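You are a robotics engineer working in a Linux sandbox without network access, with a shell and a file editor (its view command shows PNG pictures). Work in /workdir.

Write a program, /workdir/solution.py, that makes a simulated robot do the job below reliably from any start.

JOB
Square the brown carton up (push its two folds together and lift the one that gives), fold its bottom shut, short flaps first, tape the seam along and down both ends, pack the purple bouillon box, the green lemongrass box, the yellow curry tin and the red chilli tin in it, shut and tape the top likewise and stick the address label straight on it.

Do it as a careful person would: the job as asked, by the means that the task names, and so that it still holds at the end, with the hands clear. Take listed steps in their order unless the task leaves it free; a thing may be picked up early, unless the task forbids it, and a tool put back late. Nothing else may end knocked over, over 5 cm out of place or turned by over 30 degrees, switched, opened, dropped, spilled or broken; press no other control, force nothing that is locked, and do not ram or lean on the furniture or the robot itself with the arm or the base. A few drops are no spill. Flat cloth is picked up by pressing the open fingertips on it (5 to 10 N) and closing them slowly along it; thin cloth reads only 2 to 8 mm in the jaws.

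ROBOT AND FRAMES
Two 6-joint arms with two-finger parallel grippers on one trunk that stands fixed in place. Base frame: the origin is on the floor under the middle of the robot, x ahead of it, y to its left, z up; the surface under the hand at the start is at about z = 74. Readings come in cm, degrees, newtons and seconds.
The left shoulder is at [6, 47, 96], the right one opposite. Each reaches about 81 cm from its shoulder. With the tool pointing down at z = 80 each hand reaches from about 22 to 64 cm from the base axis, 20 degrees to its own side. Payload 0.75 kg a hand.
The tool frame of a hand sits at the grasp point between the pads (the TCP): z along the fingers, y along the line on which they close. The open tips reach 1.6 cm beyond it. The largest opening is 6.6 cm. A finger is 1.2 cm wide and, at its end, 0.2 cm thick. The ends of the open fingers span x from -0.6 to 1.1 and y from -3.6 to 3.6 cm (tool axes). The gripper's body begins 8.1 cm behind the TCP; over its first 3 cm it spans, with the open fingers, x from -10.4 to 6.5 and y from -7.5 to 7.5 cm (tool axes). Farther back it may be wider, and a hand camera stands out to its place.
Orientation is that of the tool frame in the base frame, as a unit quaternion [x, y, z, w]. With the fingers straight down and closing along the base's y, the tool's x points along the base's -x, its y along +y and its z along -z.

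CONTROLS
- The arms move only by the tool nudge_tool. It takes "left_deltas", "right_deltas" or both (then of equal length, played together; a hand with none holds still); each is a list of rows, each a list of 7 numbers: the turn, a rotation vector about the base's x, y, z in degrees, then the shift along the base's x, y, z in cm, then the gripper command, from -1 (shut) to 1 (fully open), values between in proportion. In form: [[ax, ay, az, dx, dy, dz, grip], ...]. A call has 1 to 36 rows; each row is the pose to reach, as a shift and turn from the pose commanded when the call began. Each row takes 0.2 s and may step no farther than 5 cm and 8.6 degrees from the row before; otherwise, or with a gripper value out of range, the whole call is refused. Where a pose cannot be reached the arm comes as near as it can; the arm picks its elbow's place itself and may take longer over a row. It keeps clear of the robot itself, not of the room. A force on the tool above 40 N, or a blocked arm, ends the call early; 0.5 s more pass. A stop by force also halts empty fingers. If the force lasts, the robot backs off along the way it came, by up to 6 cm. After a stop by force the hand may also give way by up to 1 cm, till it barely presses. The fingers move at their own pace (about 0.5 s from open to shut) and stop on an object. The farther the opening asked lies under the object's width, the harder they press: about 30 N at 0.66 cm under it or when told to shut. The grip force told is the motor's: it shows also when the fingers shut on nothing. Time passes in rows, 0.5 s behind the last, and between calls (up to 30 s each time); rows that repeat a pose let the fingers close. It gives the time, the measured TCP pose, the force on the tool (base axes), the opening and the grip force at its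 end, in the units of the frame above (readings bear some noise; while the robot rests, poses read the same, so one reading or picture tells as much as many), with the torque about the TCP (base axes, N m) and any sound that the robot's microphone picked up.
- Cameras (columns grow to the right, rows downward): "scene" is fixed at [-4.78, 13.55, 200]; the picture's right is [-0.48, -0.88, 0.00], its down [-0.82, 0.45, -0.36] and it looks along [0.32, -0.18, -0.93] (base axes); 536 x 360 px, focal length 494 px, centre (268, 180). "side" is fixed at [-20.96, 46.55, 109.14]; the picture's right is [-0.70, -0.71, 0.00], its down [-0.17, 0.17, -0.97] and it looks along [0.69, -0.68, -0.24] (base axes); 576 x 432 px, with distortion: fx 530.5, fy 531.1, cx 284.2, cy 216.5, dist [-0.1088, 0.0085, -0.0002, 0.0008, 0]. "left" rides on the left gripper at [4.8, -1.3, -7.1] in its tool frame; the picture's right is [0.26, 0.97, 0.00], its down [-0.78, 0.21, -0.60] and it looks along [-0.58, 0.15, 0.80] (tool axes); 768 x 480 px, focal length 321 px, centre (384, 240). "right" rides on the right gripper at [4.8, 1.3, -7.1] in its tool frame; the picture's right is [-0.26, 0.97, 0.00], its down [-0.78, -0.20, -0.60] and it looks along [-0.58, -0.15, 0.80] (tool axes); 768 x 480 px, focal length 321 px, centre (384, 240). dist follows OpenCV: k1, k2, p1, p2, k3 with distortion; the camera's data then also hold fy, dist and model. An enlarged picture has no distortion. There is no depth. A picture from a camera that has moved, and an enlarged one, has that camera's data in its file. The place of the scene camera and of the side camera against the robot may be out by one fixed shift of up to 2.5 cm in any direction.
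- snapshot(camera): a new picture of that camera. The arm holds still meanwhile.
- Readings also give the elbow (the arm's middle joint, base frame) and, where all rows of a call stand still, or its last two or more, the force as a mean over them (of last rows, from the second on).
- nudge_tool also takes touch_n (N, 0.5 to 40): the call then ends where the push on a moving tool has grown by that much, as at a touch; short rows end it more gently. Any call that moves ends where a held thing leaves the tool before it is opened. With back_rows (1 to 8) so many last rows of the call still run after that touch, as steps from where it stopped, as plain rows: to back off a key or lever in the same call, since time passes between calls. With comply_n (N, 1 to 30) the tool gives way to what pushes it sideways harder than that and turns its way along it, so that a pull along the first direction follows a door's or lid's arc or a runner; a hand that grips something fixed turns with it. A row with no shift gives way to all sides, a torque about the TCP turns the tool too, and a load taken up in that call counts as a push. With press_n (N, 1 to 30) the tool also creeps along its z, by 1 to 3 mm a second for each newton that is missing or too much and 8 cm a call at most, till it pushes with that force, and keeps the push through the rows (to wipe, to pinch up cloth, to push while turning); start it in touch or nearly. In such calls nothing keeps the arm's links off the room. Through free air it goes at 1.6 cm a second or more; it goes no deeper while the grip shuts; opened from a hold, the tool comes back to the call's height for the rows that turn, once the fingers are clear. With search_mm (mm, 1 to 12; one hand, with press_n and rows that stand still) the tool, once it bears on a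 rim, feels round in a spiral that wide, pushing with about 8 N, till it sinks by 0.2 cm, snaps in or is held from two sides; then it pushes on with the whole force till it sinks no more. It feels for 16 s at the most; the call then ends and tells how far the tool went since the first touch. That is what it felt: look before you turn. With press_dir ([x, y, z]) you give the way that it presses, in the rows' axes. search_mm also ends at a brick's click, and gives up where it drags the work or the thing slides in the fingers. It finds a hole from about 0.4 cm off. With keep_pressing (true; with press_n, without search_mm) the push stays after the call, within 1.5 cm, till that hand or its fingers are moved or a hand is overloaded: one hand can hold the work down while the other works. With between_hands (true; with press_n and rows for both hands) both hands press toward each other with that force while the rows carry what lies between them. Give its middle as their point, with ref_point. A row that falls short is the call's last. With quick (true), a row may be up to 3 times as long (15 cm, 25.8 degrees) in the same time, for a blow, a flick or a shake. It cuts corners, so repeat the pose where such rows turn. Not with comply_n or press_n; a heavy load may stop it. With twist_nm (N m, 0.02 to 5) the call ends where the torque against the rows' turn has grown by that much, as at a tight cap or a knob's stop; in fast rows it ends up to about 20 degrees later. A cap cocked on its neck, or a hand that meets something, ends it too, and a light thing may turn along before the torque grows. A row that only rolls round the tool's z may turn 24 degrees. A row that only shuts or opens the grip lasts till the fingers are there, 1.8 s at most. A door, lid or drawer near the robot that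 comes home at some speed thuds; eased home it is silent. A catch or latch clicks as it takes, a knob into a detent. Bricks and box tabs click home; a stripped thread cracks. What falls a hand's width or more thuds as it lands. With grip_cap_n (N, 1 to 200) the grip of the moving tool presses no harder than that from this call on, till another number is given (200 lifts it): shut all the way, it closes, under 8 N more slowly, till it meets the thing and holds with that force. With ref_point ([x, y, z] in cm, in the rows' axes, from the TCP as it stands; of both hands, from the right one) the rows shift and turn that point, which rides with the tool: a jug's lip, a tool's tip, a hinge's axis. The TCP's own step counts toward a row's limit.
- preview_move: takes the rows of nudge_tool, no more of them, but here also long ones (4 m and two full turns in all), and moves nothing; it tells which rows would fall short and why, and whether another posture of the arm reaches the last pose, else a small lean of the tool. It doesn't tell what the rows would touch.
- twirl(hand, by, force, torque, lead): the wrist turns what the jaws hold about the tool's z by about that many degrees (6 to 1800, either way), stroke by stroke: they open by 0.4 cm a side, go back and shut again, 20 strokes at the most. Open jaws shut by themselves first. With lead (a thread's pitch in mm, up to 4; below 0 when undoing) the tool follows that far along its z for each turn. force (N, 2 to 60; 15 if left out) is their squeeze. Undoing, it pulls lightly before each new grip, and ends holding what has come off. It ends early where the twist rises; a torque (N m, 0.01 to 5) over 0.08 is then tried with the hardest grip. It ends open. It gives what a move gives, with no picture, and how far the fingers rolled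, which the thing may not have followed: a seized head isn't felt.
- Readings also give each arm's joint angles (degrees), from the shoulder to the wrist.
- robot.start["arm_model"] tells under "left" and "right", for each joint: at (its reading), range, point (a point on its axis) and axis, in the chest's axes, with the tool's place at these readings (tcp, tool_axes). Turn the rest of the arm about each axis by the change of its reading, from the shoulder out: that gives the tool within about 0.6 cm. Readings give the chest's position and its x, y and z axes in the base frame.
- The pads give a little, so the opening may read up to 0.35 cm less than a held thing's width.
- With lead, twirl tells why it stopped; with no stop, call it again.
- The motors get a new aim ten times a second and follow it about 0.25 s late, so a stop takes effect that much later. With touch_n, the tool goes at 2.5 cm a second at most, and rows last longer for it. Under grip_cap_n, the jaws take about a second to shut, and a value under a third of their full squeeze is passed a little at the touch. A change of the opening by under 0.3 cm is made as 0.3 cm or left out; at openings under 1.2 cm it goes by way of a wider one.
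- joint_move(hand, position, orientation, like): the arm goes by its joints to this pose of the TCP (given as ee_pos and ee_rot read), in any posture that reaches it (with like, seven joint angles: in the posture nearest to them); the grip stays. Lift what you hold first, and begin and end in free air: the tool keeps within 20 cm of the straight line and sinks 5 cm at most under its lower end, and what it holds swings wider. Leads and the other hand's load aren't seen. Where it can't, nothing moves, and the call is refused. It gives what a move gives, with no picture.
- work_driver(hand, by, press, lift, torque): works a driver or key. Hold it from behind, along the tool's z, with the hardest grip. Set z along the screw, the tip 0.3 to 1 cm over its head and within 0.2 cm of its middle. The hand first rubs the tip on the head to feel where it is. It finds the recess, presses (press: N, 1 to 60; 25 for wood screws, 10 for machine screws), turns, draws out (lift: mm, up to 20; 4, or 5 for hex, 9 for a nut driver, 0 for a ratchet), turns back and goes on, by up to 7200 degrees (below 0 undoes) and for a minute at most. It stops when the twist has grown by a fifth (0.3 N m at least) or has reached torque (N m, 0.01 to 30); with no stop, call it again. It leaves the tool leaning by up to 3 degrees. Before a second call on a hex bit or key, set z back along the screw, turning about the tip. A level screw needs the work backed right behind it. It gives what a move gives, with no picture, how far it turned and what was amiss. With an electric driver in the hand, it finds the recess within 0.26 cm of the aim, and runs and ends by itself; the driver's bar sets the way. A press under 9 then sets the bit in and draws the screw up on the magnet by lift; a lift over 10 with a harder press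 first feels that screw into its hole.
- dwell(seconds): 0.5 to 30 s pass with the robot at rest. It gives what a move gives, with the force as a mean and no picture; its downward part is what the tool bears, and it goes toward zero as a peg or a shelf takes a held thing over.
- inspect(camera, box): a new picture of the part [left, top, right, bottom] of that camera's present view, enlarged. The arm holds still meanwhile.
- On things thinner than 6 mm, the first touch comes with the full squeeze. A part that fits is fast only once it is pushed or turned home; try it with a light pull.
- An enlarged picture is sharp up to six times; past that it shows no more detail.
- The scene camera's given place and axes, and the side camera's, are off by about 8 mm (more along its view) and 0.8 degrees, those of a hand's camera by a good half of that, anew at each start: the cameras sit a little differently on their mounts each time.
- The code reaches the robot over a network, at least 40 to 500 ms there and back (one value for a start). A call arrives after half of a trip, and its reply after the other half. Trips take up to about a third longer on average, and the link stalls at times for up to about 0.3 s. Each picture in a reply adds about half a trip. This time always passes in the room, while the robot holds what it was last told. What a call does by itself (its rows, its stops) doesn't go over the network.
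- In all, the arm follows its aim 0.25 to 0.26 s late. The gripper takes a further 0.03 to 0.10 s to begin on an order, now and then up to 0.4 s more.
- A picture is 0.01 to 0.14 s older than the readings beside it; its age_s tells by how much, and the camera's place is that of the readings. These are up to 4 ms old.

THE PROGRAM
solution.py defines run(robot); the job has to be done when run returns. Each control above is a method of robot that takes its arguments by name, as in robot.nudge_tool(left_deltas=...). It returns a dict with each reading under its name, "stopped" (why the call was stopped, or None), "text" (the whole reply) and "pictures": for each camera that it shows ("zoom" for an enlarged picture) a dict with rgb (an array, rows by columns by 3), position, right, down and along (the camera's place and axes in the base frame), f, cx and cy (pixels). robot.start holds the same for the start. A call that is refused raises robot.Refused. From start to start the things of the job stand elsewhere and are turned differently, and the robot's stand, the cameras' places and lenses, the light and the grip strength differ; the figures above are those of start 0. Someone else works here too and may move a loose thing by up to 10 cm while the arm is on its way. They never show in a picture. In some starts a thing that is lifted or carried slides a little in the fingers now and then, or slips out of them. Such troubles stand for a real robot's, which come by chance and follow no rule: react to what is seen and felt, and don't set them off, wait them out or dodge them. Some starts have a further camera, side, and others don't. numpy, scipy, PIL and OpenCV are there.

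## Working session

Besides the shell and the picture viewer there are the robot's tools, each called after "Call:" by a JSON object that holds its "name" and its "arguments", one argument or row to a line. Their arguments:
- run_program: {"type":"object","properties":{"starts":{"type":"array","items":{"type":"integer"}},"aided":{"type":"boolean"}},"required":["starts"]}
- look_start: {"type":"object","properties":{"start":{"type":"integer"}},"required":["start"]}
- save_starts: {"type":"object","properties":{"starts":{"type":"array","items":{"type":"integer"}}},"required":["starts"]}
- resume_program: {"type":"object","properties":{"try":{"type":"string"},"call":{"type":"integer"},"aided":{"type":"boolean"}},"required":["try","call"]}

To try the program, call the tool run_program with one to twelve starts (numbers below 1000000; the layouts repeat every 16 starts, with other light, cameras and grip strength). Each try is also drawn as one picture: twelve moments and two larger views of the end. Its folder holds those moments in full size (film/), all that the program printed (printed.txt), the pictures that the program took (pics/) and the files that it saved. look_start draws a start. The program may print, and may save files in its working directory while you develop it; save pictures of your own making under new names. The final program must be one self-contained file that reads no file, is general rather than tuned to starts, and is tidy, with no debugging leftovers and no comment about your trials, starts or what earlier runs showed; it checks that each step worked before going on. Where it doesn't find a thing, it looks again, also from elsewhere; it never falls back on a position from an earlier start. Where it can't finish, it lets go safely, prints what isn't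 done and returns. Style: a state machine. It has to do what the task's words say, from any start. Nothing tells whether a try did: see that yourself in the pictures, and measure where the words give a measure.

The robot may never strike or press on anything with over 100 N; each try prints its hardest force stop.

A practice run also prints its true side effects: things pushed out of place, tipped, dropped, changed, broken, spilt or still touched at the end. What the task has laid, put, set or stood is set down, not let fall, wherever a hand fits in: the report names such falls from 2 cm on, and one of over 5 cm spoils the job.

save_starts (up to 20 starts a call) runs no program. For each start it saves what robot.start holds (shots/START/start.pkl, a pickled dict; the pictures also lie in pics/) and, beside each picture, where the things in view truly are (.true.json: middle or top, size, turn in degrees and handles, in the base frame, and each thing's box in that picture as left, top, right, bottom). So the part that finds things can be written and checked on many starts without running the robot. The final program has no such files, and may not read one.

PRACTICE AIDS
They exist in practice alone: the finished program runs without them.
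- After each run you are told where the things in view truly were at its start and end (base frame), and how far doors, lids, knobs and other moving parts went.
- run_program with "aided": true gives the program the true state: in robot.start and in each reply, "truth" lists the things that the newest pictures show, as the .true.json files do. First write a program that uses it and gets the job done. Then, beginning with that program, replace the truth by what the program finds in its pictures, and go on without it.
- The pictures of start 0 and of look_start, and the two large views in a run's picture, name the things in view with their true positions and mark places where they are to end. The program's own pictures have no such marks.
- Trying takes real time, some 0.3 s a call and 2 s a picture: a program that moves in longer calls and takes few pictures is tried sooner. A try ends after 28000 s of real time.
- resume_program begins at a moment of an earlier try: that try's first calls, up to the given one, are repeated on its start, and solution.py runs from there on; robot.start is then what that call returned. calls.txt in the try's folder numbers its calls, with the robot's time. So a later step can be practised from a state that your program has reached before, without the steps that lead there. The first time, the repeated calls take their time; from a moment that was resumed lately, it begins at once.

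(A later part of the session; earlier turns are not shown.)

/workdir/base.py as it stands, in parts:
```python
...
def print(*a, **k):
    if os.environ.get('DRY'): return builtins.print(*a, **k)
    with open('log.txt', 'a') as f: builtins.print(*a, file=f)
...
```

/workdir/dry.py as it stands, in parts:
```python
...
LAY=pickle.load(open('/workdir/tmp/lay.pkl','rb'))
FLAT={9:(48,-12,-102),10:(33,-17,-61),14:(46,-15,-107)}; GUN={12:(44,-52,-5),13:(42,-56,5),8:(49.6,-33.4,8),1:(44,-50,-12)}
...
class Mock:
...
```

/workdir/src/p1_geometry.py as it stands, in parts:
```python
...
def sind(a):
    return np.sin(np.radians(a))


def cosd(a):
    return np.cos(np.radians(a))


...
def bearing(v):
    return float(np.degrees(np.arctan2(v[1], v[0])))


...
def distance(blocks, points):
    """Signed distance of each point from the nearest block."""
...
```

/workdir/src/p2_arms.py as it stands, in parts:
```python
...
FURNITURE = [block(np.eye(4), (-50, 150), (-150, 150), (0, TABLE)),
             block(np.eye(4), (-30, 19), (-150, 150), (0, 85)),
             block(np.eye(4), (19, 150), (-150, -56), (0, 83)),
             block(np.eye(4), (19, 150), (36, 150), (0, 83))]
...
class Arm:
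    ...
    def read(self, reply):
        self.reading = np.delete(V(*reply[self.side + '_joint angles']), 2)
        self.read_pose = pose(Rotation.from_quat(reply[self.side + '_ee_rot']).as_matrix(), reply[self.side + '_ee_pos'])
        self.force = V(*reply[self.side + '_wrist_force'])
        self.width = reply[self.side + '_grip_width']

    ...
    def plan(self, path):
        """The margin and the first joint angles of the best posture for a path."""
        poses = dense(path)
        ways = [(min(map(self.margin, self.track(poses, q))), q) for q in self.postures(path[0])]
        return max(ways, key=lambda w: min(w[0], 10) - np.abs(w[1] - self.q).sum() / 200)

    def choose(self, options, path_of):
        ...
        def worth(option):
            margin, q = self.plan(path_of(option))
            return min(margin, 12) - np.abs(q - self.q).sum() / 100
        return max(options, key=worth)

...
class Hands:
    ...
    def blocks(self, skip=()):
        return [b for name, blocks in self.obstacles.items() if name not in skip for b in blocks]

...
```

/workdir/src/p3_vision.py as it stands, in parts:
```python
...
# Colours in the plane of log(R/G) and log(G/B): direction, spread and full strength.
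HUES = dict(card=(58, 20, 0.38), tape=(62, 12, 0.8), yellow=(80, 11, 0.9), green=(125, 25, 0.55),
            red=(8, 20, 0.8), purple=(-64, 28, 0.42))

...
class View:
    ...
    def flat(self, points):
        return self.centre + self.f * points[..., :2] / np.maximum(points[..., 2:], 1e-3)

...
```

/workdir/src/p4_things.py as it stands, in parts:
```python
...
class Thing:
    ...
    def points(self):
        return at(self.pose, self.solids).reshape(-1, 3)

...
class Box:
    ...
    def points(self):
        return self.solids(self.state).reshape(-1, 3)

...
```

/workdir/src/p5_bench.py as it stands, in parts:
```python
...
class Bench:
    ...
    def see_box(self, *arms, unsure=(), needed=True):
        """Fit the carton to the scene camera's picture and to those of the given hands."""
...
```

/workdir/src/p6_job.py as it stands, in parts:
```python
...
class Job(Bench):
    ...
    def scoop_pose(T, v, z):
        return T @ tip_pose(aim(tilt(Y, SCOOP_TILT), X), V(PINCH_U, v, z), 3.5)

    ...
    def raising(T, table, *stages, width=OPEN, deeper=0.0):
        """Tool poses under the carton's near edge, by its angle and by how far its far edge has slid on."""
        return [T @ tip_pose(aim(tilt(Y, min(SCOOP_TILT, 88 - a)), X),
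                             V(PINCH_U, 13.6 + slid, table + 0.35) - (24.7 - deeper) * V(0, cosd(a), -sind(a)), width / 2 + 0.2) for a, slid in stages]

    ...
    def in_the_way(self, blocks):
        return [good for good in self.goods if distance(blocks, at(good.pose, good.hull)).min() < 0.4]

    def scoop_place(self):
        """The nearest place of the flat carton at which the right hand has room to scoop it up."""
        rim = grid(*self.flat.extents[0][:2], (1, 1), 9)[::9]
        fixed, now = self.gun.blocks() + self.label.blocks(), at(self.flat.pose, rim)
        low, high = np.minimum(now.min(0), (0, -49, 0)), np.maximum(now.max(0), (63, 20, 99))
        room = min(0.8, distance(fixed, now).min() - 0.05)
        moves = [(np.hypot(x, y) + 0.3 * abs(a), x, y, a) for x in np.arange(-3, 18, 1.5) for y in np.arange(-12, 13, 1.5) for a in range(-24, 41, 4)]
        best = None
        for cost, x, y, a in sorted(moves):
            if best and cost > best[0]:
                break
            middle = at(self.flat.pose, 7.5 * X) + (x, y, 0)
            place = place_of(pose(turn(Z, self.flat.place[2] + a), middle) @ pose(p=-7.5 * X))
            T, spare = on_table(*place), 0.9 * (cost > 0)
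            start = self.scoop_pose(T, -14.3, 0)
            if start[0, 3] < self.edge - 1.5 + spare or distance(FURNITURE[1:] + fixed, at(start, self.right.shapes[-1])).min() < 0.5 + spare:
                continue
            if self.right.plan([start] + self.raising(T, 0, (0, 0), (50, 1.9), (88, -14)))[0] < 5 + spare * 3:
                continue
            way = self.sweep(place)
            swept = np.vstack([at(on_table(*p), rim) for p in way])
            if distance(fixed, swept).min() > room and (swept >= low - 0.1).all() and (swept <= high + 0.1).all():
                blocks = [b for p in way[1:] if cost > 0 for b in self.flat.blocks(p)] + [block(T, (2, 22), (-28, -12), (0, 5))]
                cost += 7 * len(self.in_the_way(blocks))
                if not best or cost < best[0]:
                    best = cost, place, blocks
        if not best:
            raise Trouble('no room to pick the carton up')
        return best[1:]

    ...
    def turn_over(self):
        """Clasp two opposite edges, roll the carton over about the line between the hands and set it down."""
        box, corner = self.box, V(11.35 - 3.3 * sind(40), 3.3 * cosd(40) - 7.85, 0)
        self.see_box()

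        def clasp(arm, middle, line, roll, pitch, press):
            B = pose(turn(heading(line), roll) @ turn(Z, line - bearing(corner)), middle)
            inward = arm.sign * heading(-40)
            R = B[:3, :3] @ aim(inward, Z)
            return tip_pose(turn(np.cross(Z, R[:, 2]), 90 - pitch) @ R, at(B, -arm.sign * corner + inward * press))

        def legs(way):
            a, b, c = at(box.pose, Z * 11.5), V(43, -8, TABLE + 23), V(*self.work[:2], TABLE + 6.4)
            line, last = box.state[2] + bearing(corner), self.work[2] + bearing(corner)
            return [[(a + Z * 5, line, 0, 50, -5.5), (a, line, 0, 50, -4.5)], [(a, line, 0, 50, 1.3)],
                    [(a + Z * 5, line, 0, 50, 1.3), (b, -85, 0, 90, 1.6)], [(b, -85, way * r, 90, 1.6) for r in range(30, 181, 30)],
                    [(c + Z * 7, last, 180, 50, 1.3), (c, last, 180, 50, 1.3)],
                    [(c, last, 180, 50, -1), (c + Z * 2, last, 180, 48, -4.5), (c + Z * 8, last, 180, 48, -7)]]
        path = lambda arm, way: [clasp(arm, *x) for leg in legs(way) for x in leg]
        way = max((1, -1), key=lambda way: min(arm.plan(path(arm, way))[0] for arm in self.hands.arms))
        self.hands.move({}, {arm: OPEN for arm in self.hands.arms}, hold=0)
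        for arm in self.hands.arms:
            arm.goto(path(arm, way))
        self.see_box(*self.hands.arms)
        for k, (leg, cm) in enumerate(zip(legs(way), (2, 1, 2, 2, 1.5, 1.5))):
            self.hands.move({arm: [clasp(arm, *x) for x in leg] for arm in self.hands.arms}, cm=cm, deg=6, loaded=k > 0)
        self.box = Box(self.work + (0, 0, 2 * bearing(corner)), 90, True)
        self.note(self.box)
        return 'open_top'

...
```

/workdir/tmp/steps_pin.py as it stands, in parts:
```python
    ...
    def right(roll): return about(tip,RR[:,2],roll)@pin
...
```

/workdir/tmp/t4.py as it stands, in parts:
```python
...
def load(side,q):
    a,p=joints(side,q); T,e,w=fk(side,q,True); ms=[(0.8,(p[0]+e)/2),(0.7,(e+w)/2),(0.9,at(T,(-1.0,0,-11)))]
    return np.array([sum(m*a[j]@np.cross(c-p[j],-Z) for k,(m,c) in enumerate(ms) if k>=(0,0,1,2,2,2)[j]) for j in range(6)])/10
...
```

```bash
cd /workdir && cat dry.py lib.py; cat solution.py | head -30
```

```text
"""kinematic dry run with stubbed vision: python3 dry.py [-v] layouts..."""
import sys, inspect as _i; sys.path.insert(0,'/workdir')
import lib; from lib import *
LAY=pickle.load(open('/workdir/tmp/lay.pkl','rb'))
FLAT={9:(48,-12,-102),10:(33,-17,-61),14:(46,-15,-107)}; GUN={12:(44,-52,-5),13:(42,-56,5),8:(49.6,-33.4,8),1:(44,-50,-12)}
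class Refused(Exception): pass
def where():
    return [f.function+':'+str(f.lineno) for f in _i.stack(0) if 'p5_' in f.filename or 'p6_' in f.filename][:1]
class Mock:
    Refused=Refused
    def __init__(s,n):
        s.start=pickle.load(open(f'/workdir/shots/{n}/start.pkl','rb')); s.r={k:v for k,v in s.start.items() if k!='pictures'}; s.n=s.t=s.pics=0; s.notes={}
        s.cmd={h:pose(Rotation.from_quat(s.r[h+'_ee_rot']).as_matrix(),s.r[h+'_ee_pos']) for h in ('left','right')}
        s.q={h:np.delete(np.array(s.r[h+'_joint angles'],float),2) for h in s.cmd}
    def note(s,what,val):
        k=(where()[0],what); s.notes[k]=min(s.notes.get(k,99),val)
    def put(s,h,T,g=None):
        s.cmd[h]=T; s.r[h+'_ee_pos']=T[:3,3].tolist(); s.r[h+'_ee_rot']=Rotation.from_matrix(T[:3,:3]).as_quat().tolist(); s.r[h+'_joint angles']=np.insert(s.q[h],2,0).tolist()
        if g is not None:
            w=3.3*(g+1)
            if w<0.05:
                F={f.function:f for f in _i.stack(0)}; G=[f.frame.f_locals['good'] for n,f in F.items() if n in('take','set_down','pack')]
                w=G[0].width if G else 2.2 if h=='right' and {'fetch_gun','tape','lay_gun'}&set(F) else 0.2
            s.r[h+'_grip_width']=w
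    def reply(s): s.n+=1; return dict(s.r,stopped=None,text='snap')
    def nudge_tool(s,**k):
        H=s.job.hands; C=dict(s.cmd); n=len(k.get('left_deltas') or k['right_deltas']); s.t+=0.2*n+0.9
        for i in range(n):
            for a in H.arms:
                h=a.side; rows=k.get(h+'_deltas')
                if not rows: continue
                r=rows[i]; T=pose(spin(V(*r[:3]))@C[h][:3,:3],C[h][:3,3]+r[3:6]); g=gap(T,s.cmd[h]); assert g[0]<=5 and g[1]<=8.6,g
                q=a.track([T],s.q[h])[0]; m=a.margin(q); s.q[h]=q; s.put(h,T,r[6])
                if m<3: s.note(h+' margin q%d'%np.argmin(np.r_[np.minimum(q-LIMITS[:,0],LIMITS[:,1]-q),abs(q[4])-6]),m)
                P,R=a.body(q,s.r[h+'_grip_width'])
                if h=='right' and s.job.put_back==s.job.lay_gun and where()[0].startswith('tape'): P,R=np.vstack([P,at(T@inv(s.job.gun_grip),GUN_TAPE).reshape(-1,3)]),np.r_[R,np.zeros(72)]
                for name,b in list(H.obstacles.items())+[('keepout',FURNITURE[1:])]:
                    d=(distance(b,P)-R).min()
                    if name not in('carton','unseen') and d<0.3 and not(name=='tape gun' and 'gun' in where()[0]) and not(name=='address label' and 'stick' in where()[0]) and not where()[0].startswith(('take','release','set_down')): s.note(h+' near '+name,d)
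            (P,R),(Q,S)=(a.body(s.q[a.side],s.r[a.side+'_grip_width']) for a in H.arms); d=(np.linalg.norm(P[:,None]-Q,axis=2)-R[:,None]-S).min()
            if d<2: s.note('hands apart',d)
        if 'pack' in where()[0] and s.job.box:
            d=distance(s.job.box.shell(),H.right.body(s.q['right'],s.r['right_grip_width'])[0][:-len(H.right.held)-16 or None]).min()
            if d<0.6: s.note('shell '+s.job.loose[0].name[:6],d)
        return s.reply()
    def joint_move(s,hand,position,orientation,like):
        q=np.delete(like,2); s.t+=1.5+np.abs(q-s.q[hand]).max()/45; s.q[hand]=q; s.put(hand,pose(Rotation.from_quat(orientation).as_matrix(),position)); return s.reply()
    def dwell(s,seconds): s.t+=seconds; return s.reply()
class Pic:
    def __init__(s,arm): s.arm=arm
def dry(n):
    rb=Mock(n); L=LAY[n]; J=rb.job=Job(rb); W={g.name:L[g.name] for g in J.goods}
    W['carton']=V(*FLAT[n]) if n in FLAT else L['brown carton']; W['tape gun']=V(*GUN[n]) if n in GUN else L['gun?']; W['address label']=L['address label']+(0,0,90); W['address label'][2]=(W['address label'][2]+90)%180-90
    def pic(arm=None): rb.pics+=1; return Pic(arm)
    J.eyes.hand=pic; J.eyes.scene=lambda *a: pic(); J.eyes.calibrate=lambda *a: True; J.see_gun=lambda w: None; lib.coverage=lambda *a: 1.0; Box.fit=lambda *a,**k: True
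    def seek(t,view,region=None):
        if region: return place_of(J.box.pose@pose(p=(0,3.3*t.row,0))) if view.arm else None
        return (W[t.name] if t.place is None or t is J.flat else t.place).copy()
    def fit(t,views,place,*a): t.place=V(*place); return True
    Thing.seek,Thing.fit=seek,fit; ev=[]; sp=J.scoop_place; mg=J.move_good
    def scoop(): r=sp(); J.target=r[0]; return r
    def moved(g,arm,K,p): ev.append(f'{g.name.split()[1][:4]}{arm.side[0].upper()}{g.place[:2].round().astype(int)}>{p[:2].round().astype(int)}'); mg(g,arm,K,p)
    def feel(a,d,most):
        if 'make_room' in where()[0]: ev.append(f'drag{W["carton"].round().astype(int)}>{J.target.round().astype(int)}'); W['carton']=J.target
        a.shift(d*1.0); return a.pose
    J.scoop_place,J.move_good,Arm.feel=scoop,moved,feel; Arm.learn=lambda *a: None
    for a in J.hands.arms: a.slack*=0
    t0=time.time(); state='survey'; k=0
    try:
        while state and k<60: last=state; state=getattr(J,state)(); k+=1
    except Trouble as e: ev.append(f'TROUBLE in {last}: {e} '+str([f'{f.name}:{f.lineno}' for f in __import__('traceback').extract_tb(e.__traceback__)][1:]))
    return f'{n} cpu {time.time()-t0:.0f} calls {rb.n} sim {rb.t:.0f} pics {rb.pics} '+' '.join(ev),{k:round(float(v),1) for k,v in rb.notes.items()}
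if __name__=='__main__':
    from multiprocessing import Pool
    ns=[int(a) for a in sys.argv[1:]] or range(16); allnotes={}
    for n,(line,notes) in zip(ns,Pool(min(8,os.cpu_count())).map(dry,ns,1) if len(ns)>1 else map(dry,ns)):
        print(line)
        for k,v in notes.items(): allnotes.setdefault(k,[]).append((v,n))
    for k,v in allnotes.items(): print('  ',*k,len(v),sorted(v)[:3])
"""exec the parts into one namespace: from lib import *"""
import glob,os,sys,pickle,json,time
for _f in sorted(glob.glob('/workdir/src/p*.py')): exec(compile(open(_f).read(),_f,'exec'),globals())
np.set_printoptions(precision=2,suppress=True,linewidth=170)
def load_pic(path):
    p=json.load(open(path.replace('.png','.json'))); p={k:(np.array(v,float) if isinstance(v,list) else v) for k,v in p.items()}
    p['rgb']=cv2.imread(path)[...,::-1].copy(); return p
def drawn(view,solids,colour=None):
    im=np.ascontiguousarray(view.rgb[...,::-1]); S=view.local(np.array(solids))
    for uv,W in view.outlines(S).values(): cv2.polylines(im,[np.round(uv*8).astype(np.int32)],True,(255,200,0),1,cv2.LINE_AA,3)
    r=colour and view.rim(S)
    if r:
        st=np.maximum(r[4],.9); f,g,h=find_edges(view.tint(colour),view.hidden(colour),r[2],r[3]*st[:,None],5); hit=g&(np.abs(f*st/r[4])<2.5)
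        for p,a,b in zip(r[2],hit,h):
            if a or not b: cv2.circle(im,tuple(np.round(p).astype(int).tolist()),2,(0,255,0) if a else (0,0,255),-1)
    return im
import sys; sys.path.insert(0,'/workdir')
from steps import *
PARK=V(-40,-25,120,0,50,0)
def run(robot):
    H=Hands(robot); data=[]; H.things['low']=[block(np.eye(3),(50,0,78),(70,200,12))]
    def keep(cam,pic): data.append((cam,pic,{k:v for k,v in H.r.items() if k not in('pictures','text')}))
    for s in SIDES: glide(H,s,PARK)
    keep('scene',H.snap('scene')); o,u,v=frame(H); c=o+u*7.5; truth=dict(H.truth)
    keep('zoom',zoom_at(H,'scene',c,62)); keep('zoom',zoom_at(H,'scene',V(42,12,76),62)); keep('zoom',zoom_at(H,'scene',V(50,-40,76),50))
    rng=np.random.default_rng(1)
    for s in SIDES:
        qs=[]
        while len(qs)<22:
            eye=c+V(rng.uniform(-24,14),rng.uniform(-25,25)+8*sgn(s),rng.uniform(22,38))
            T=look_pose(s,eye,c+V(*rng.normal(0,4,2),0),heading(rng.uniform(0,360))+Z*rng.uniform(-.3,.5))
            ok=[q for q in ik(s,T) if margin(q)>8 and abs(q[4])>14 and abs(q[3])<120 and room(H,s,q)>3]
            if ok: qs.append(ok[0])
        while qs:
            q=qs.pop(int(np.argmin([np.abs(q-H.q(s)).sum() for q in qs])))
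            try:
                for x in route(H,s,H.q(s),q): glide(H,s,x)
                H.call('dwell',seconds=0.5); keep(s,H.snap(s))
            except (robot.Refused,RuntimeError) as e: print(e)
        for x in route(H,s,H.q(s),PARK): glide(H,s,x)
    if not H.dry: pickle.dump((truth,data),open('data.pkl','wb'))
```

```bash
cd /workdir && python3 - <<'E'
p='src/p6_job.py'; s=open(p).read()
s=s.replace("""        box, corner = self.box, V(11.35 - 3.3 * sind(40), 3.3 * cosd(40) - 7.85, 0)
        self.see_box()
""","""        box, corner = self.box, V(11.35 - 3.3 * sind(40), 3.3 * cosd(40) - 7.85, 0)
        spot, last = V(self.work[0], self.work[1] + 1.5), -88
        self.see_box()
""")
s=s.replace("""V(*self.work[:2], TABLE + 6.4)
            line, last = box.state[2] + bearing(corner), self.work[2] + bearing(corner)
""","""V(*spot, TABLE + 6.4)
            line = box.state[2] + bearing(corner)
""")
s=s.replace("self.box = Box(self.work + (0, 0, 2 * bearing(corner)), 90, True)","self.box = Box((*spot, last + bearing(corner)), 90, True)")
open(p,'w').write(s)
p='src/p3_vision.py'; s=open(p).read()
s=s.replace("green=(125, 25, 0.55)","green=(125, 25, 0.45)").replace("purple=(-64, 28, 0.42)","purple=(-64, 28, 0.35)")
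open(p,'w').write(s)
E
export OMP_NUM_THREADS=1 OPENBLAS_NUM_THREADS=1; time python3 dry.py 8
```

```text
8 cpu 9 calls 44 sim 99 pics 36 TROUBLE in make_room: no room to pick the carton up ['make_room:152', 'scoop:61', 'scoop_place:145']
real	0m9.430s
user	0m9.308s
sys	0m0.048s
```

```bash
cd /workdir && export OMP_NUM_THREADS=1 OPENBLAS_NUM_THREADS=1; cat > tmp/t11.py <<'E'
import sys; sys.path.insert(0,'/workdir')
from dry import *
for n in range(16):
    rb=Mock(n); L=LAY[n]; J=Job(rb)
    for g in J.goods: g.place=L[g.name]
    J.flat.place=V(*FLAT[n]) if n in FLAT else L['brown carton']; J.gun.place=V(*GUN[n]) if n in GUN else L['gun?']
    lp=L['address label']+(0,0,90); lp[2]=(lp[2]+90)%180-90; J.label.place=lp
    J.edge=min(t.points[:,0].min() for t in J.goods+[J.flat])
    T=J.flat.pose; st=J.scoop_pose(T,-14.3,0)
    print(n,J.flat.place,'edge %.1f'%J.edge,'tip',st[:3,3],'keep %.1f'%distance(FURNITURE[1:],at(st,J.right.shapes[-1])).min(),'gun %.1f'%distance(J.gun.blocks(),at(st,J.right.shapes[-1])).min(),'m %.1f'%J.right.plan([st]+J.raising(T,0,(0,0),(50,1.9),(88,-14)))[0],end=' ')
    try: p,b=J.scoop_place(); print('->',p,[g.name[:5] for g in J.in_the_way(b)])
    except Trouble as e: print(e)
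E
python3 tmp/t11.py
```

```text
0 [ 40.5 -16.9 -94. ] edge 21.7 tip [ 26.35 -28.94  77.71] keep -6.0 gun 19.0 m 26.3 -> [ 48.  -16.9 -94. ] []
1 [ 32.6 -17.5 -98. ] edge 16.5 tip [ 17.64 -28.53  77.71] keep -8.9 gun 19.4 m 25.1 -> [ 45.51 -13.   -82.  ] []
2 [ 41.9 -12.8 -96. ] edge 22.1 tip [ 27.34 -24.34  77.71] keep -5.1 gun 16.5 m 33.1 -> [ 46.85 -12.76 -88.  ] []
3 [ 37.2  -6.6 -88. ] edge 24.2 tip [ 24.39 -20.06  77.71] keep -6.6 gun 17.1 m 34.1 -> [ 47.7  -6.6 -88. ] ['red c']
4 [ 38.2  -7.2 -80. ] edge 23.9 tip [ 27.38 -22.31  77.71] keep -5.2 gun 18.1 m 23.7 -> [ 45.7  -7.2 -80. ] []
5 [ 37.3 -12.5 -80. ] edge 21.8 tip [ 26.48 -27.61  77.71] keep -6.0 gun 11.4 m 19.2 -> [ 46.82 -10.93 -84.  ] ['red c']
6 [  37.5   -5.  -102. ] edge 19.8 tip [ 21.81 -14.96  77.71] keep -7.8 gun 26.5 m 35.7 -> [ 48.46  -6.35 -94.  ] []
7 [  49.2  -17.8 -107. ] edge 21.6 tip [ 32.7  -26.35  77.71] keep 0.2 gun 17.4 m 34.9 -> [ 49.68 -17.56 -99.  ] []
8 [ 43.1  -2.4 -76. ] edge 28.2 tip [ 33.36 -18.23  77.71] keep -0.1 gun 11.9 m 14.8 no room to pick the carton up
9 [  48.  -12. -102.] edge 22.2 tip [ 32.31 -21.96  77.71] keep -0.2 gun 19.3 m 36.0 -> [ 47.94 -13.34 -90.  ] []
10 [ 33. -17. -61.] edge 16.8 tip [ 27.69 -34.81  77.71] keep -4.3 gun 3.2 m -5.7 -> [ 45.96 -16.15 -81.  ] []
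11 [ 36.9 -10.5 -75. ] edge 21.9 tip [ 27.44 -26.49  77.71] keep -5.1 gun 9.7 m 15.8 -> [ 46.93  -7.3  -83.  ] []
12 [  44.7  -16.9 -100. ] edge 22.6 tip [ 29.37 -27.4   77.71] keep -3.1 gun 19.6 m 31.2 -> [ 48.68 -16.83 -96.  ] []
13 [ 42.7 -23.6 -82. ] edge 27.6 tip [ 31.36 -38.32  77.71] keep -1.2 gun 12.4 m 2.4 -> [ 46.22 -20.55 -86.  ] []
14 [  46.  -15. -107.] edge 26.4 tip [ 29.5  -23.55  77.71] keep -3.0 gun 25.6 m 39.7 -> [ 48.96 -14.7  -95.  ] []
15 [  45.5   -8.9 -102. ] edge 26.0 tip [ 29.81 -18.86  77.71] keep -2.7 gun 24.4 m 38.0 -> [ 46.94  -8.74 -90.  ] []
```

```bash
cd /workdir && export OMP_NUM_THREADS=1 OPENBLAS_NUM_THREADS=1; python3 - <<'E'
p='src/p6_job.py'; s=open(p).read()
s=s.replace("""            if start[0, 3] < self.edge - 1.5 + spare or distance(FURNITURE[1:] + fixed, at(start, self.right.shapes[-1])).min() < 0.5 + spare:
                continue
""","""            hand = at(start, self.right.shapes[-1])
            if min(start[0, 3] - self.edge + 1.5, distance(FURNITURE[1:], hand).min() + 0.6, distance(fixed, hand).min() - 0.5) < spare:
                continue
""")
open(p,'w').write(s)
E
python3 tmp/t11.py; time python3 dry.py 8
```

```text
0 [ 40.5 -16.9 -94. ] edge 21.7 tip [ 26.35 -28.94  77.71] keep -6.0 gun 19.0 m 26.3 -> [ 45.98 -16.88 -90.  ] []
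1 [ 32.6 -17.5 -98. ] edge 16.5 tip [ 17.64 -28.53  77.71] keep -8.9 gun 19.4 m 25.1 -> [ 46.03 -12.95 -86.  ] []
2 [ 41.9 -12.8 -96. ] edge 22.1 tip [ 27.34 -24.34  77.71] keep -5.1 gun 16.5 m 33.1 -> [ 47.9 -12.8 -96. ] []
3 [ 37.2  -6.6 -88. ] edge 24.2 tip [ 24.39 -20.06  77.71] keep -6.6 gun 17.1 m 34.1 -> [ 46.2  -6.6 -88. ] ['red c']
4 [ 38.2  -7.2 -80. ] edge 23.9 tip [ 27.38 -22.31  77.71] keep -5.2 gun 18.1 m 23.7 -> [ 44.2  -7.2 -80. ] []
5 [ 37.3 -12.5 -80. ] edge 21.8 tip [ 26.48 -27.61  77.71] keep -6.0 gun 11.4 m 19.2 -> [ 44.8 -11.  -80. ] ['red c']
6 [  37.5   -5.  -102. ] edge 19.8 tip [ 21.81 -14.96  77.71] keep -7.8 gun 26.5 m 35.7 -> [ 46.96  -6.35 -94.  ] []
7 [  49.2  -17.8 -107. ] edge 21.6 tip [ 32.7  -26.35  77.71] keep 0.2 gun 17.4 m 34.9 -> [  48.69  -17.66 -103.  ] []
8 [ 43.1  -2.4 -76. ] edge 28.2 tip [ 33.36 -18.23  77.71] keep -0.1 gun 11.9 m 14.8 -> [ 43.1  -2.4 -76. ] []
9 [  48.  -12. -102.] edge 22.2 tip [ 32.31 -21.96  77.71] keep -0.2 gun 19.3 m 36.0 -> [ 45.92 -11.85 -86.  ] []
10 [ 33. -17. -61.] edge 16.8 tip [ 27.69 -34.81  77.71] keep -4.3 gun 3.2 m -5.7 -> [ 44.46 -16.15 -81.  ] []
11 [ 36.9 -10.5 -75. ] edge 21.9 tip [ 27.44 -26.49  77.71] keep -5.1 gun 9.7 m 15.8 -> [ 44.91  -8.88 -79.  ] []
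12 [  44.7  -16.9 -100. ] edge 22.6 tip [ 29.37 -27.4   77.71] keep -3.1 gun 19.6 m 31.2 -> [ 46.66 -16.79 -92.  ] []
13 [ 42.7 -23.6 -82. ] edge 27.6 tip [ 31.36 -38.32  77.71] keep -1.2 gun 12.4 m 2.4 -> [ 46.22 -20.55 -86.  ] []
14 [  46.  -15. -107.] edge 26.4 tip [ 29.5  -23.55  77.71] keep -3.0 gun 25.6 m 39.7 -> [ 47.98 -14.76 -99.  ] []
15 [  45.5   -8.9 -102. ] edge 26.0 tip [ 29.81 -18.86  77.71] keep -2.7 gun 24.4 m 38.0 -> [ 47.98 -10.31 -98.  ] []
8 cpu 13 calls 401 sim 1005 pics 178 bouiL[36 14]>[34 10] lemoL[40 24]>[34 10] currL[52 16]>[41 12] chilL[52 27]>[40 14]
   stand_up:189 right near keepout 1 [(-0.1, 8)]
   stand_up:191 right near keepout 1 [(0.3, 8)]
   long_flaps:351 hands apart 1 [(1.2, 8)]
   long_flaps:354 hands apart 1 [(1.5, 8)]
   pack:591 shell purple 1 [(0.4, 8)]
   pack:591 shell green  1 [(0.5, 8)]
   pack:591 shell yellow 1 [(-0.2, 8)]
   pack:591 shell red ch 1 [(-0.2, 8)]
   short_flaps:304 left near keepout 1 [(-1.9, 8)]
   short_flaps:311 left near keepout 1 [(-0.5, 8)]
   long_flaps:351 left margin q1 1 [(-0.2, 8)]
   long_flaps:354 left margin q1 1 [(1.2, 8)]
   stick_label:646 hands apart 1 [(0.9, 8)]
   stick_label:647 hands apart 1 [(1.0, 8)]
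real	0m13.522s
user	0m13.489s
sys	0m0.032s
```

```bash
cd /workdir && export OMP_NUM_THREADS=1 OPENBLAS_NUM_THREADS=1; python3 - <<'E'
p='src/p2_arms.py'; s=open(p).read()
s=s.replace("""            margin, q = self.plan(path_of(option))
            return min(margin, 12) - np.abs(q - self.q).sum() / 100
""","""            path = path_of(option)
            margin, q = self.plan(path)
            room = distance(FURNITURE[1:], np.vstack([at(T, self.shapes[-1]) for T in path])).min()
            return min(margin, 12) + 4 * min(room - 1, 0) - np.abs(q - self.q).sum() / 100
""")
open(p,'w').write(s)
E
time python3 dry.py
```

```text
0 cpu 19 calls 426 sim 1060 pics 196 currL[45  2]>[44  4] chilL[36  2]>[35  3] drag[ 40 -17 -94]>[ 46 -17 -90] bouiL[26  4]>[27  3] lemoL[31 15]>[30 12] currL[44  4]>[44 10]
1 cpu 19 calls 404 sim 1008 pics 186 currL[43  3]>[45  4] drag[ 33 -18 -98]>[ 47 -11 -94] lemoL[34 12]>[34 10] currL[45  4]>[39  8] chilL[45 14]>[43 10]
2 cpu 14 calls 402 sim 1010 pics 187 drag[ 42 -13 -96]>[ 48 -13 -96] bouiL[27 12]>[28 10] lemoL[30 23]>[29 12] currL[44 11]>[41 12] chilL[46 20]>[40 14]
3 cpu 15 calls 406 sim 1018 pics 188 chilR[56 -2]>[45 10] drag[ 37  -7 -88]>[ 46  -7 -88] bouiL[46 22]>[30  4] lemoL[32 22]>[28 12] chilL[45 10]>[43 10]
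4 cpu 13 calls 409 sim 1032 pics 187 drag[ 38  -7 -80]>[ 44  -7 -80] bouiL[37 16]>[34 10] lemoL[35 27]>[31 12] currL[47 12]>[43 10] chilL[47 22]>[40 14]
5 cpu 14 calls 408 sim 1015 pics 187 chilR[ 57 -12]>[50  4] drag[ 37 -12 -80]>[ 45 -11 -80] bouiL[39 12]>[36  9] currL[43  4]>[39  9] chilL[50  4]>[44 10]
6 cpu 13 calls 401 sim 999 pics 187 drag[  38   -5 -102]>[ 47  -6 -94] bouiL[32 18]>[31 12] lemoL[45 26]>[34 10] currL[45 14]>[43 10] chilL[55  8]>[43 10]
7 cpu 6 calls 203 sim 523 pics 100 bouiR[27 -8]>[27 -2] currL[42  2]>[44  4] TROUBLE in pack: no way to get at the purple bouillon box ['pack:571', 'bring_in_reach:196']
8 cpu 14 calls 401 sim 1008 pics 178 bouiL[36 14]>[34 10] lemoL[40 24]>[34 10] currL[52 16]>[41 12] chilL[52 27]>[40 14]
9 cpu 6 calls 189 sim 493 pics 93 bouiL[27 -9]>[28 -2] TROUBLE in pack: no way to get at the purple bouillon box ['pack:571', 'bring_in_reach:196']
10 cpu 15 calls 396 sim 993 pics 179 drag[ 33 -17 -61]>[ 44 -16 -81] lemoL[30 16]>[30 12] currL[51  2]>[43 10] chilL[40  4]>[37  8]
11 cpu 14 calls 402 sim 1000 pics 187 drag[ 37 -10 -75]>[ 45  -9 -79] bouiL[36  9]>[35  8] lemoL[33 20]>[30 12] currL[52 10]>[44 10] chilL[52 22]>[44 10]
12 cpu 8 calls 232 sim 593 pics 121 drag[  45  -17 -100]>[ 47 -17 -92] lemoL[28 15]>[28 12] TROUBLE in pack: no way to get at the yellow curry tin ['pack:571', 'bring_in_reach:196']
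13 cpu 21 calls 448 sim 1096 pics 209 bouiL[34 -1]>[42  6] currL[44 -6]>[51  2] drag[ 43 -24 -82]>[ 46 -21 -86] lemoL[33 11]>[50 20] bouiL[42  6]>[38  9] lemoL[50 20]>[35 10] currL[51  2]>[44 10] chilL[53 10]>[44 10]
14 cpu 14 calls 409 sim 1031 pics 187 drag[  46  -15 -107]>[ 48 -15 -99] bouiL[33 18]>[30 12] lemoL[39  5]>[35  8] currL[50  4]>[44 10] chilL[55 20]>[44 10]
15 cpu 11 calls 395 sim 995 pics 179 drag[  46   -9 -102]>[ 48 -10 -98] lemoL[35 18]>[32 12] currL[48 11]>[44 10] chilL[48 21]>[44 10]
   stand_up:189 right near keepout 9 [(-0.3, 9), (-0.2, 0), (-0.1, 8)]
   stand_up:191 right near keepout 8 [(-0.2, 9), (0.1, 0), (0.2, 6)]
   long_flaps:351 hands apart 16 [(1.2, 0), (1.2, 1), (1.2, 2)]
   long_flaps:354 hands apart 16 [(1.5, 0), (1.5, 1), (1.5, 2)]
   fetch_gun:388 right near keepout 7 [(-6.5, 13), (-2.3, 12), (-1.2, 7)]
   lay_gun:453 right near keepout 7 [(-6.5, 13), (-2.3, 12), (-1.1, 14)]
   lay_gun:454 right near keepout 5 [(-4.6, 13), (-1.7, 12), (-0.5, 14)]
   pack:591 shell green  14 [(0.5, 0), (0.5, 1), (0.5, 2)]
   pack:591 shell yellow 12 [(-0.2, 0), (-0.2, 1), (-0.2, 2)]
   pack:591 shell red ch 13 [(-0.2, 0), (-0.2, 1), (-0.2, 2)]
   short_flaps:304 left near keepout 13 [(-0.5, 0), (-0.5, 1), (-0.5, 2)]
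   short_flaps:311 left near keepout 13 [(-0.2, 0), (-0.2, 1), (-0.2, 2)]
   long_flaps:351 left margin q1 13 [(-0.2, 0), (-0.2, 1), (-0.2, 2)]
   long_flaps:354 left margin q1 13 [(1.2, 0), (1.2, 1), (1.2, 2)]
   stick_label:646 hands apart 13 [(0.9, 0), (0.9, 1), (0.9, 2)]
   stick_label:647 hands apart 13 [(1.0, 0), (1.0, 1), (1.0, 2)]
   lay_gun:451 right margin q5 5 [(2.7, 1), (2.7, 15), (2.8, 5)]
   lay_gun:452 right margin q5 5 [(2.7, 1), (2.7, 15), (2.8, 5)]
   pack:591 shell purple 9 [(0.4, 2), (0.4, 4), (0.4, 5)]
   stand_up:188 right near keepout 2 [(-0.2, 9), (0.2, 7)]
   stand_up:193 right near keepout 1 [(0.2, 9)]
   fetch_gun:389 right near keepout 2 [(-4.6, 13), (-0.5, 12)]
   fetch_gun:394 right near keepout 2 [(-4.1, 13), (0.2, 12)]
   lay_gun:452 right near keepout 2 [(-4.6, 13), (-0.5, 12)]
real	1m53.325s
user	3m36.058s
sys	0m0.406s
```

```bash
cd /workdir && ls runs | tail -5 && ls runs/074* && cat runs/074*/calls.txt | tail -5 && python3 - <<'E'
import json,glob
f=sorted(glob.glob('/workdir/shots/8/pics/*scene*.true.json') or glob.glob('/workdir/shots/8/*scene*.true.json'))[0]
d=json.load(open(f)); print(type(d)); print(json.dumps(d)[:2500])
E
grep -n "truth" base.py | head
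```

```text
074_start24
075_start19
075_start20
075_start24
075_start31
calls.txt
film
film.png
log.txt
pics
printed.txt
solution.py
states.pkl
189 331.5 s nudge_tool
190 333.9 s nudge_tool
191 336.6 s nudge_tool
192 336.9 s snapshot
193 337.3 s inspect
<class 'dict'>
{"time_s": 0.0, "things": [{"name": "brown carton", "centre": [43.1, -2.4, 74.2], "size": [22.0, 10.1, 0.4], "yaw": -76.0, "tilt": 0, "foot_top_z": [74.0, 74.3]}, {"name": "purple bouillon box", "centre": [36.5, 14.4, 75.6], "size": [9.8, 5.0, 3.2], "yaw": 177.0, "tilt": 0, "foot_top_z": [74.0, 77.2], "box": [221, 190, 244, 226]}, {"name": "brown carton inside", "top": [38.8, -3.4, 81.8], "size": [20.8, 13.8], "yaw": -76.0}, {"name": "green lemongrass box", "centre": [39.8, 23.9, 75.7], "size": [11.0, 4.4, 3.4], "yaw": 159.0, "tilt": 0, "foot_top_z": [74.0, 77.4], "box": [187, 184, 210, 224]}, {"name": "yellow curry tin", "centre": [52.4, 16.5, 75.9], "size": [5.2, 5.2, 3.8], "yaw": -108.0, "tilt": 0, "foot_top_z": [74.0, 77.8], "box": [205, 147, 225, 167]}, {"name": "red chilli tin", "centre": [52.5, 27.1, 75.8], "size": [4.6, 4.6, 3.6], "yaw": 156.0, "tilt": 0, "foot_top_z": [74.0, 77.6], "box": [170, 156, 189, 168]}, {"name": "address label", "centre": [62.8, 21.5, 81.5], "size": [7.6, 11.4, 0.0], "yaw": -105.0, "tilt": 0, "foot_top_z": [81.4, 81.6], "box": [173, 102, 202, 143]}, {"name": "brown carton left bottom flap", "centre": [34.1, -1.0, 74.8], "handles": [[31.7, -4.0, 74.9]], "moves": "turns", "axis": [0.23, -0.97, 0.03], "pivot": [37.8, -0.1, 74.8], "now": 0.0, "shut_open": [90.0, 0.0], "box": [258, 188, 310, 227]}, {"name": "brown carton front bottom flap", "centre": [34.5, -4.5, 74.2], "handles": [[30.8, -1.7, 74.2]], "moves": "turns", "axis": [-0.23, 0.97, 0.0], "pivot": [38.2, -3.6, 74.2], "now":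 0.0, "shut_open": [90.0, 0.0], "box": [269, 211, 305, 229]}, {"name": "brown carton left wall", "centre": [42.3, 1.0, 74.8], "moves": "turns", "axis": [-0.97, -0.23, 0.0], "pivot": [44.1, -6.3, 74.9], "now": 2.0, "shut_open": [90.0, 0.0], "box": [244, 155, 301, 205]}, {"name": "brown carton back bottom flap", "centre": [38.0, -19.0, 75.1], "handles": [[35.9, -23.2, 75.1]], "moves": "turns", "axis": [0.23, -0.97, 0.0], "pivot": [41.7, -18.2, 75.1], "now": 0.0, "shut_open": [90.0, 0.0], "box": [328, 153, 379, 187]}, {"name": "brown carton back wall", "centre": [46.6, -17.0, 75.1], "moves": "turns", "axis": [-0.97, -0.23, 0.0], "pivot": [49.2, -27.7, 74.9], "now": 178.0, "shut_open": [90.0, 0.0], "box": [288, 123, 369, 180]}, {"name": "brown carton right bottom flap", "centre": [39.2, -22.4, 74.4], "handles": [[35.7, -20.7, 74.4]], "moves": "turns", "axis": [-0.23, 0.97, -0.03], "pivot": [42.9, -21.5, 74.4], "now": -0.0, "shut_open": [90.0, 0.0]}, {"na
92:        self.robot = robot; self.truth = {}; self.seen = {}; self.n = 0
108:            with open('states.pkl', 'ab') as f: pickle.dump(dict({k: getattr(self, k) for k in 'n cmd aim grip way slack doubt things memo truth seen'.split()}, last={k: v for k, v in self.r.items() if k not in ('pictures', 'truth', 'text')}), f)
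111:        if 'truth' in r: self.truth = {t['name']: t for t in r['truth']}; self.seen.update(self.truth)
237:def carton_truth(H, tag=''):
238:    t = H.truth; out = []
242:    print('    truth', tag, ' '.join(out))
278:    c = H.truth['brown carton']; u = heading(c['yaw']); return V(*c['centre'][:2], TABLE), u, np.cross(Z, u)
298:    """gun pose from truth, assuming its g_z stays level or near: from centre, handle point"""
299:    g = H.truth['red tape gun']; t = np.radians(g['tilt'])
316:    t = H.truth
```

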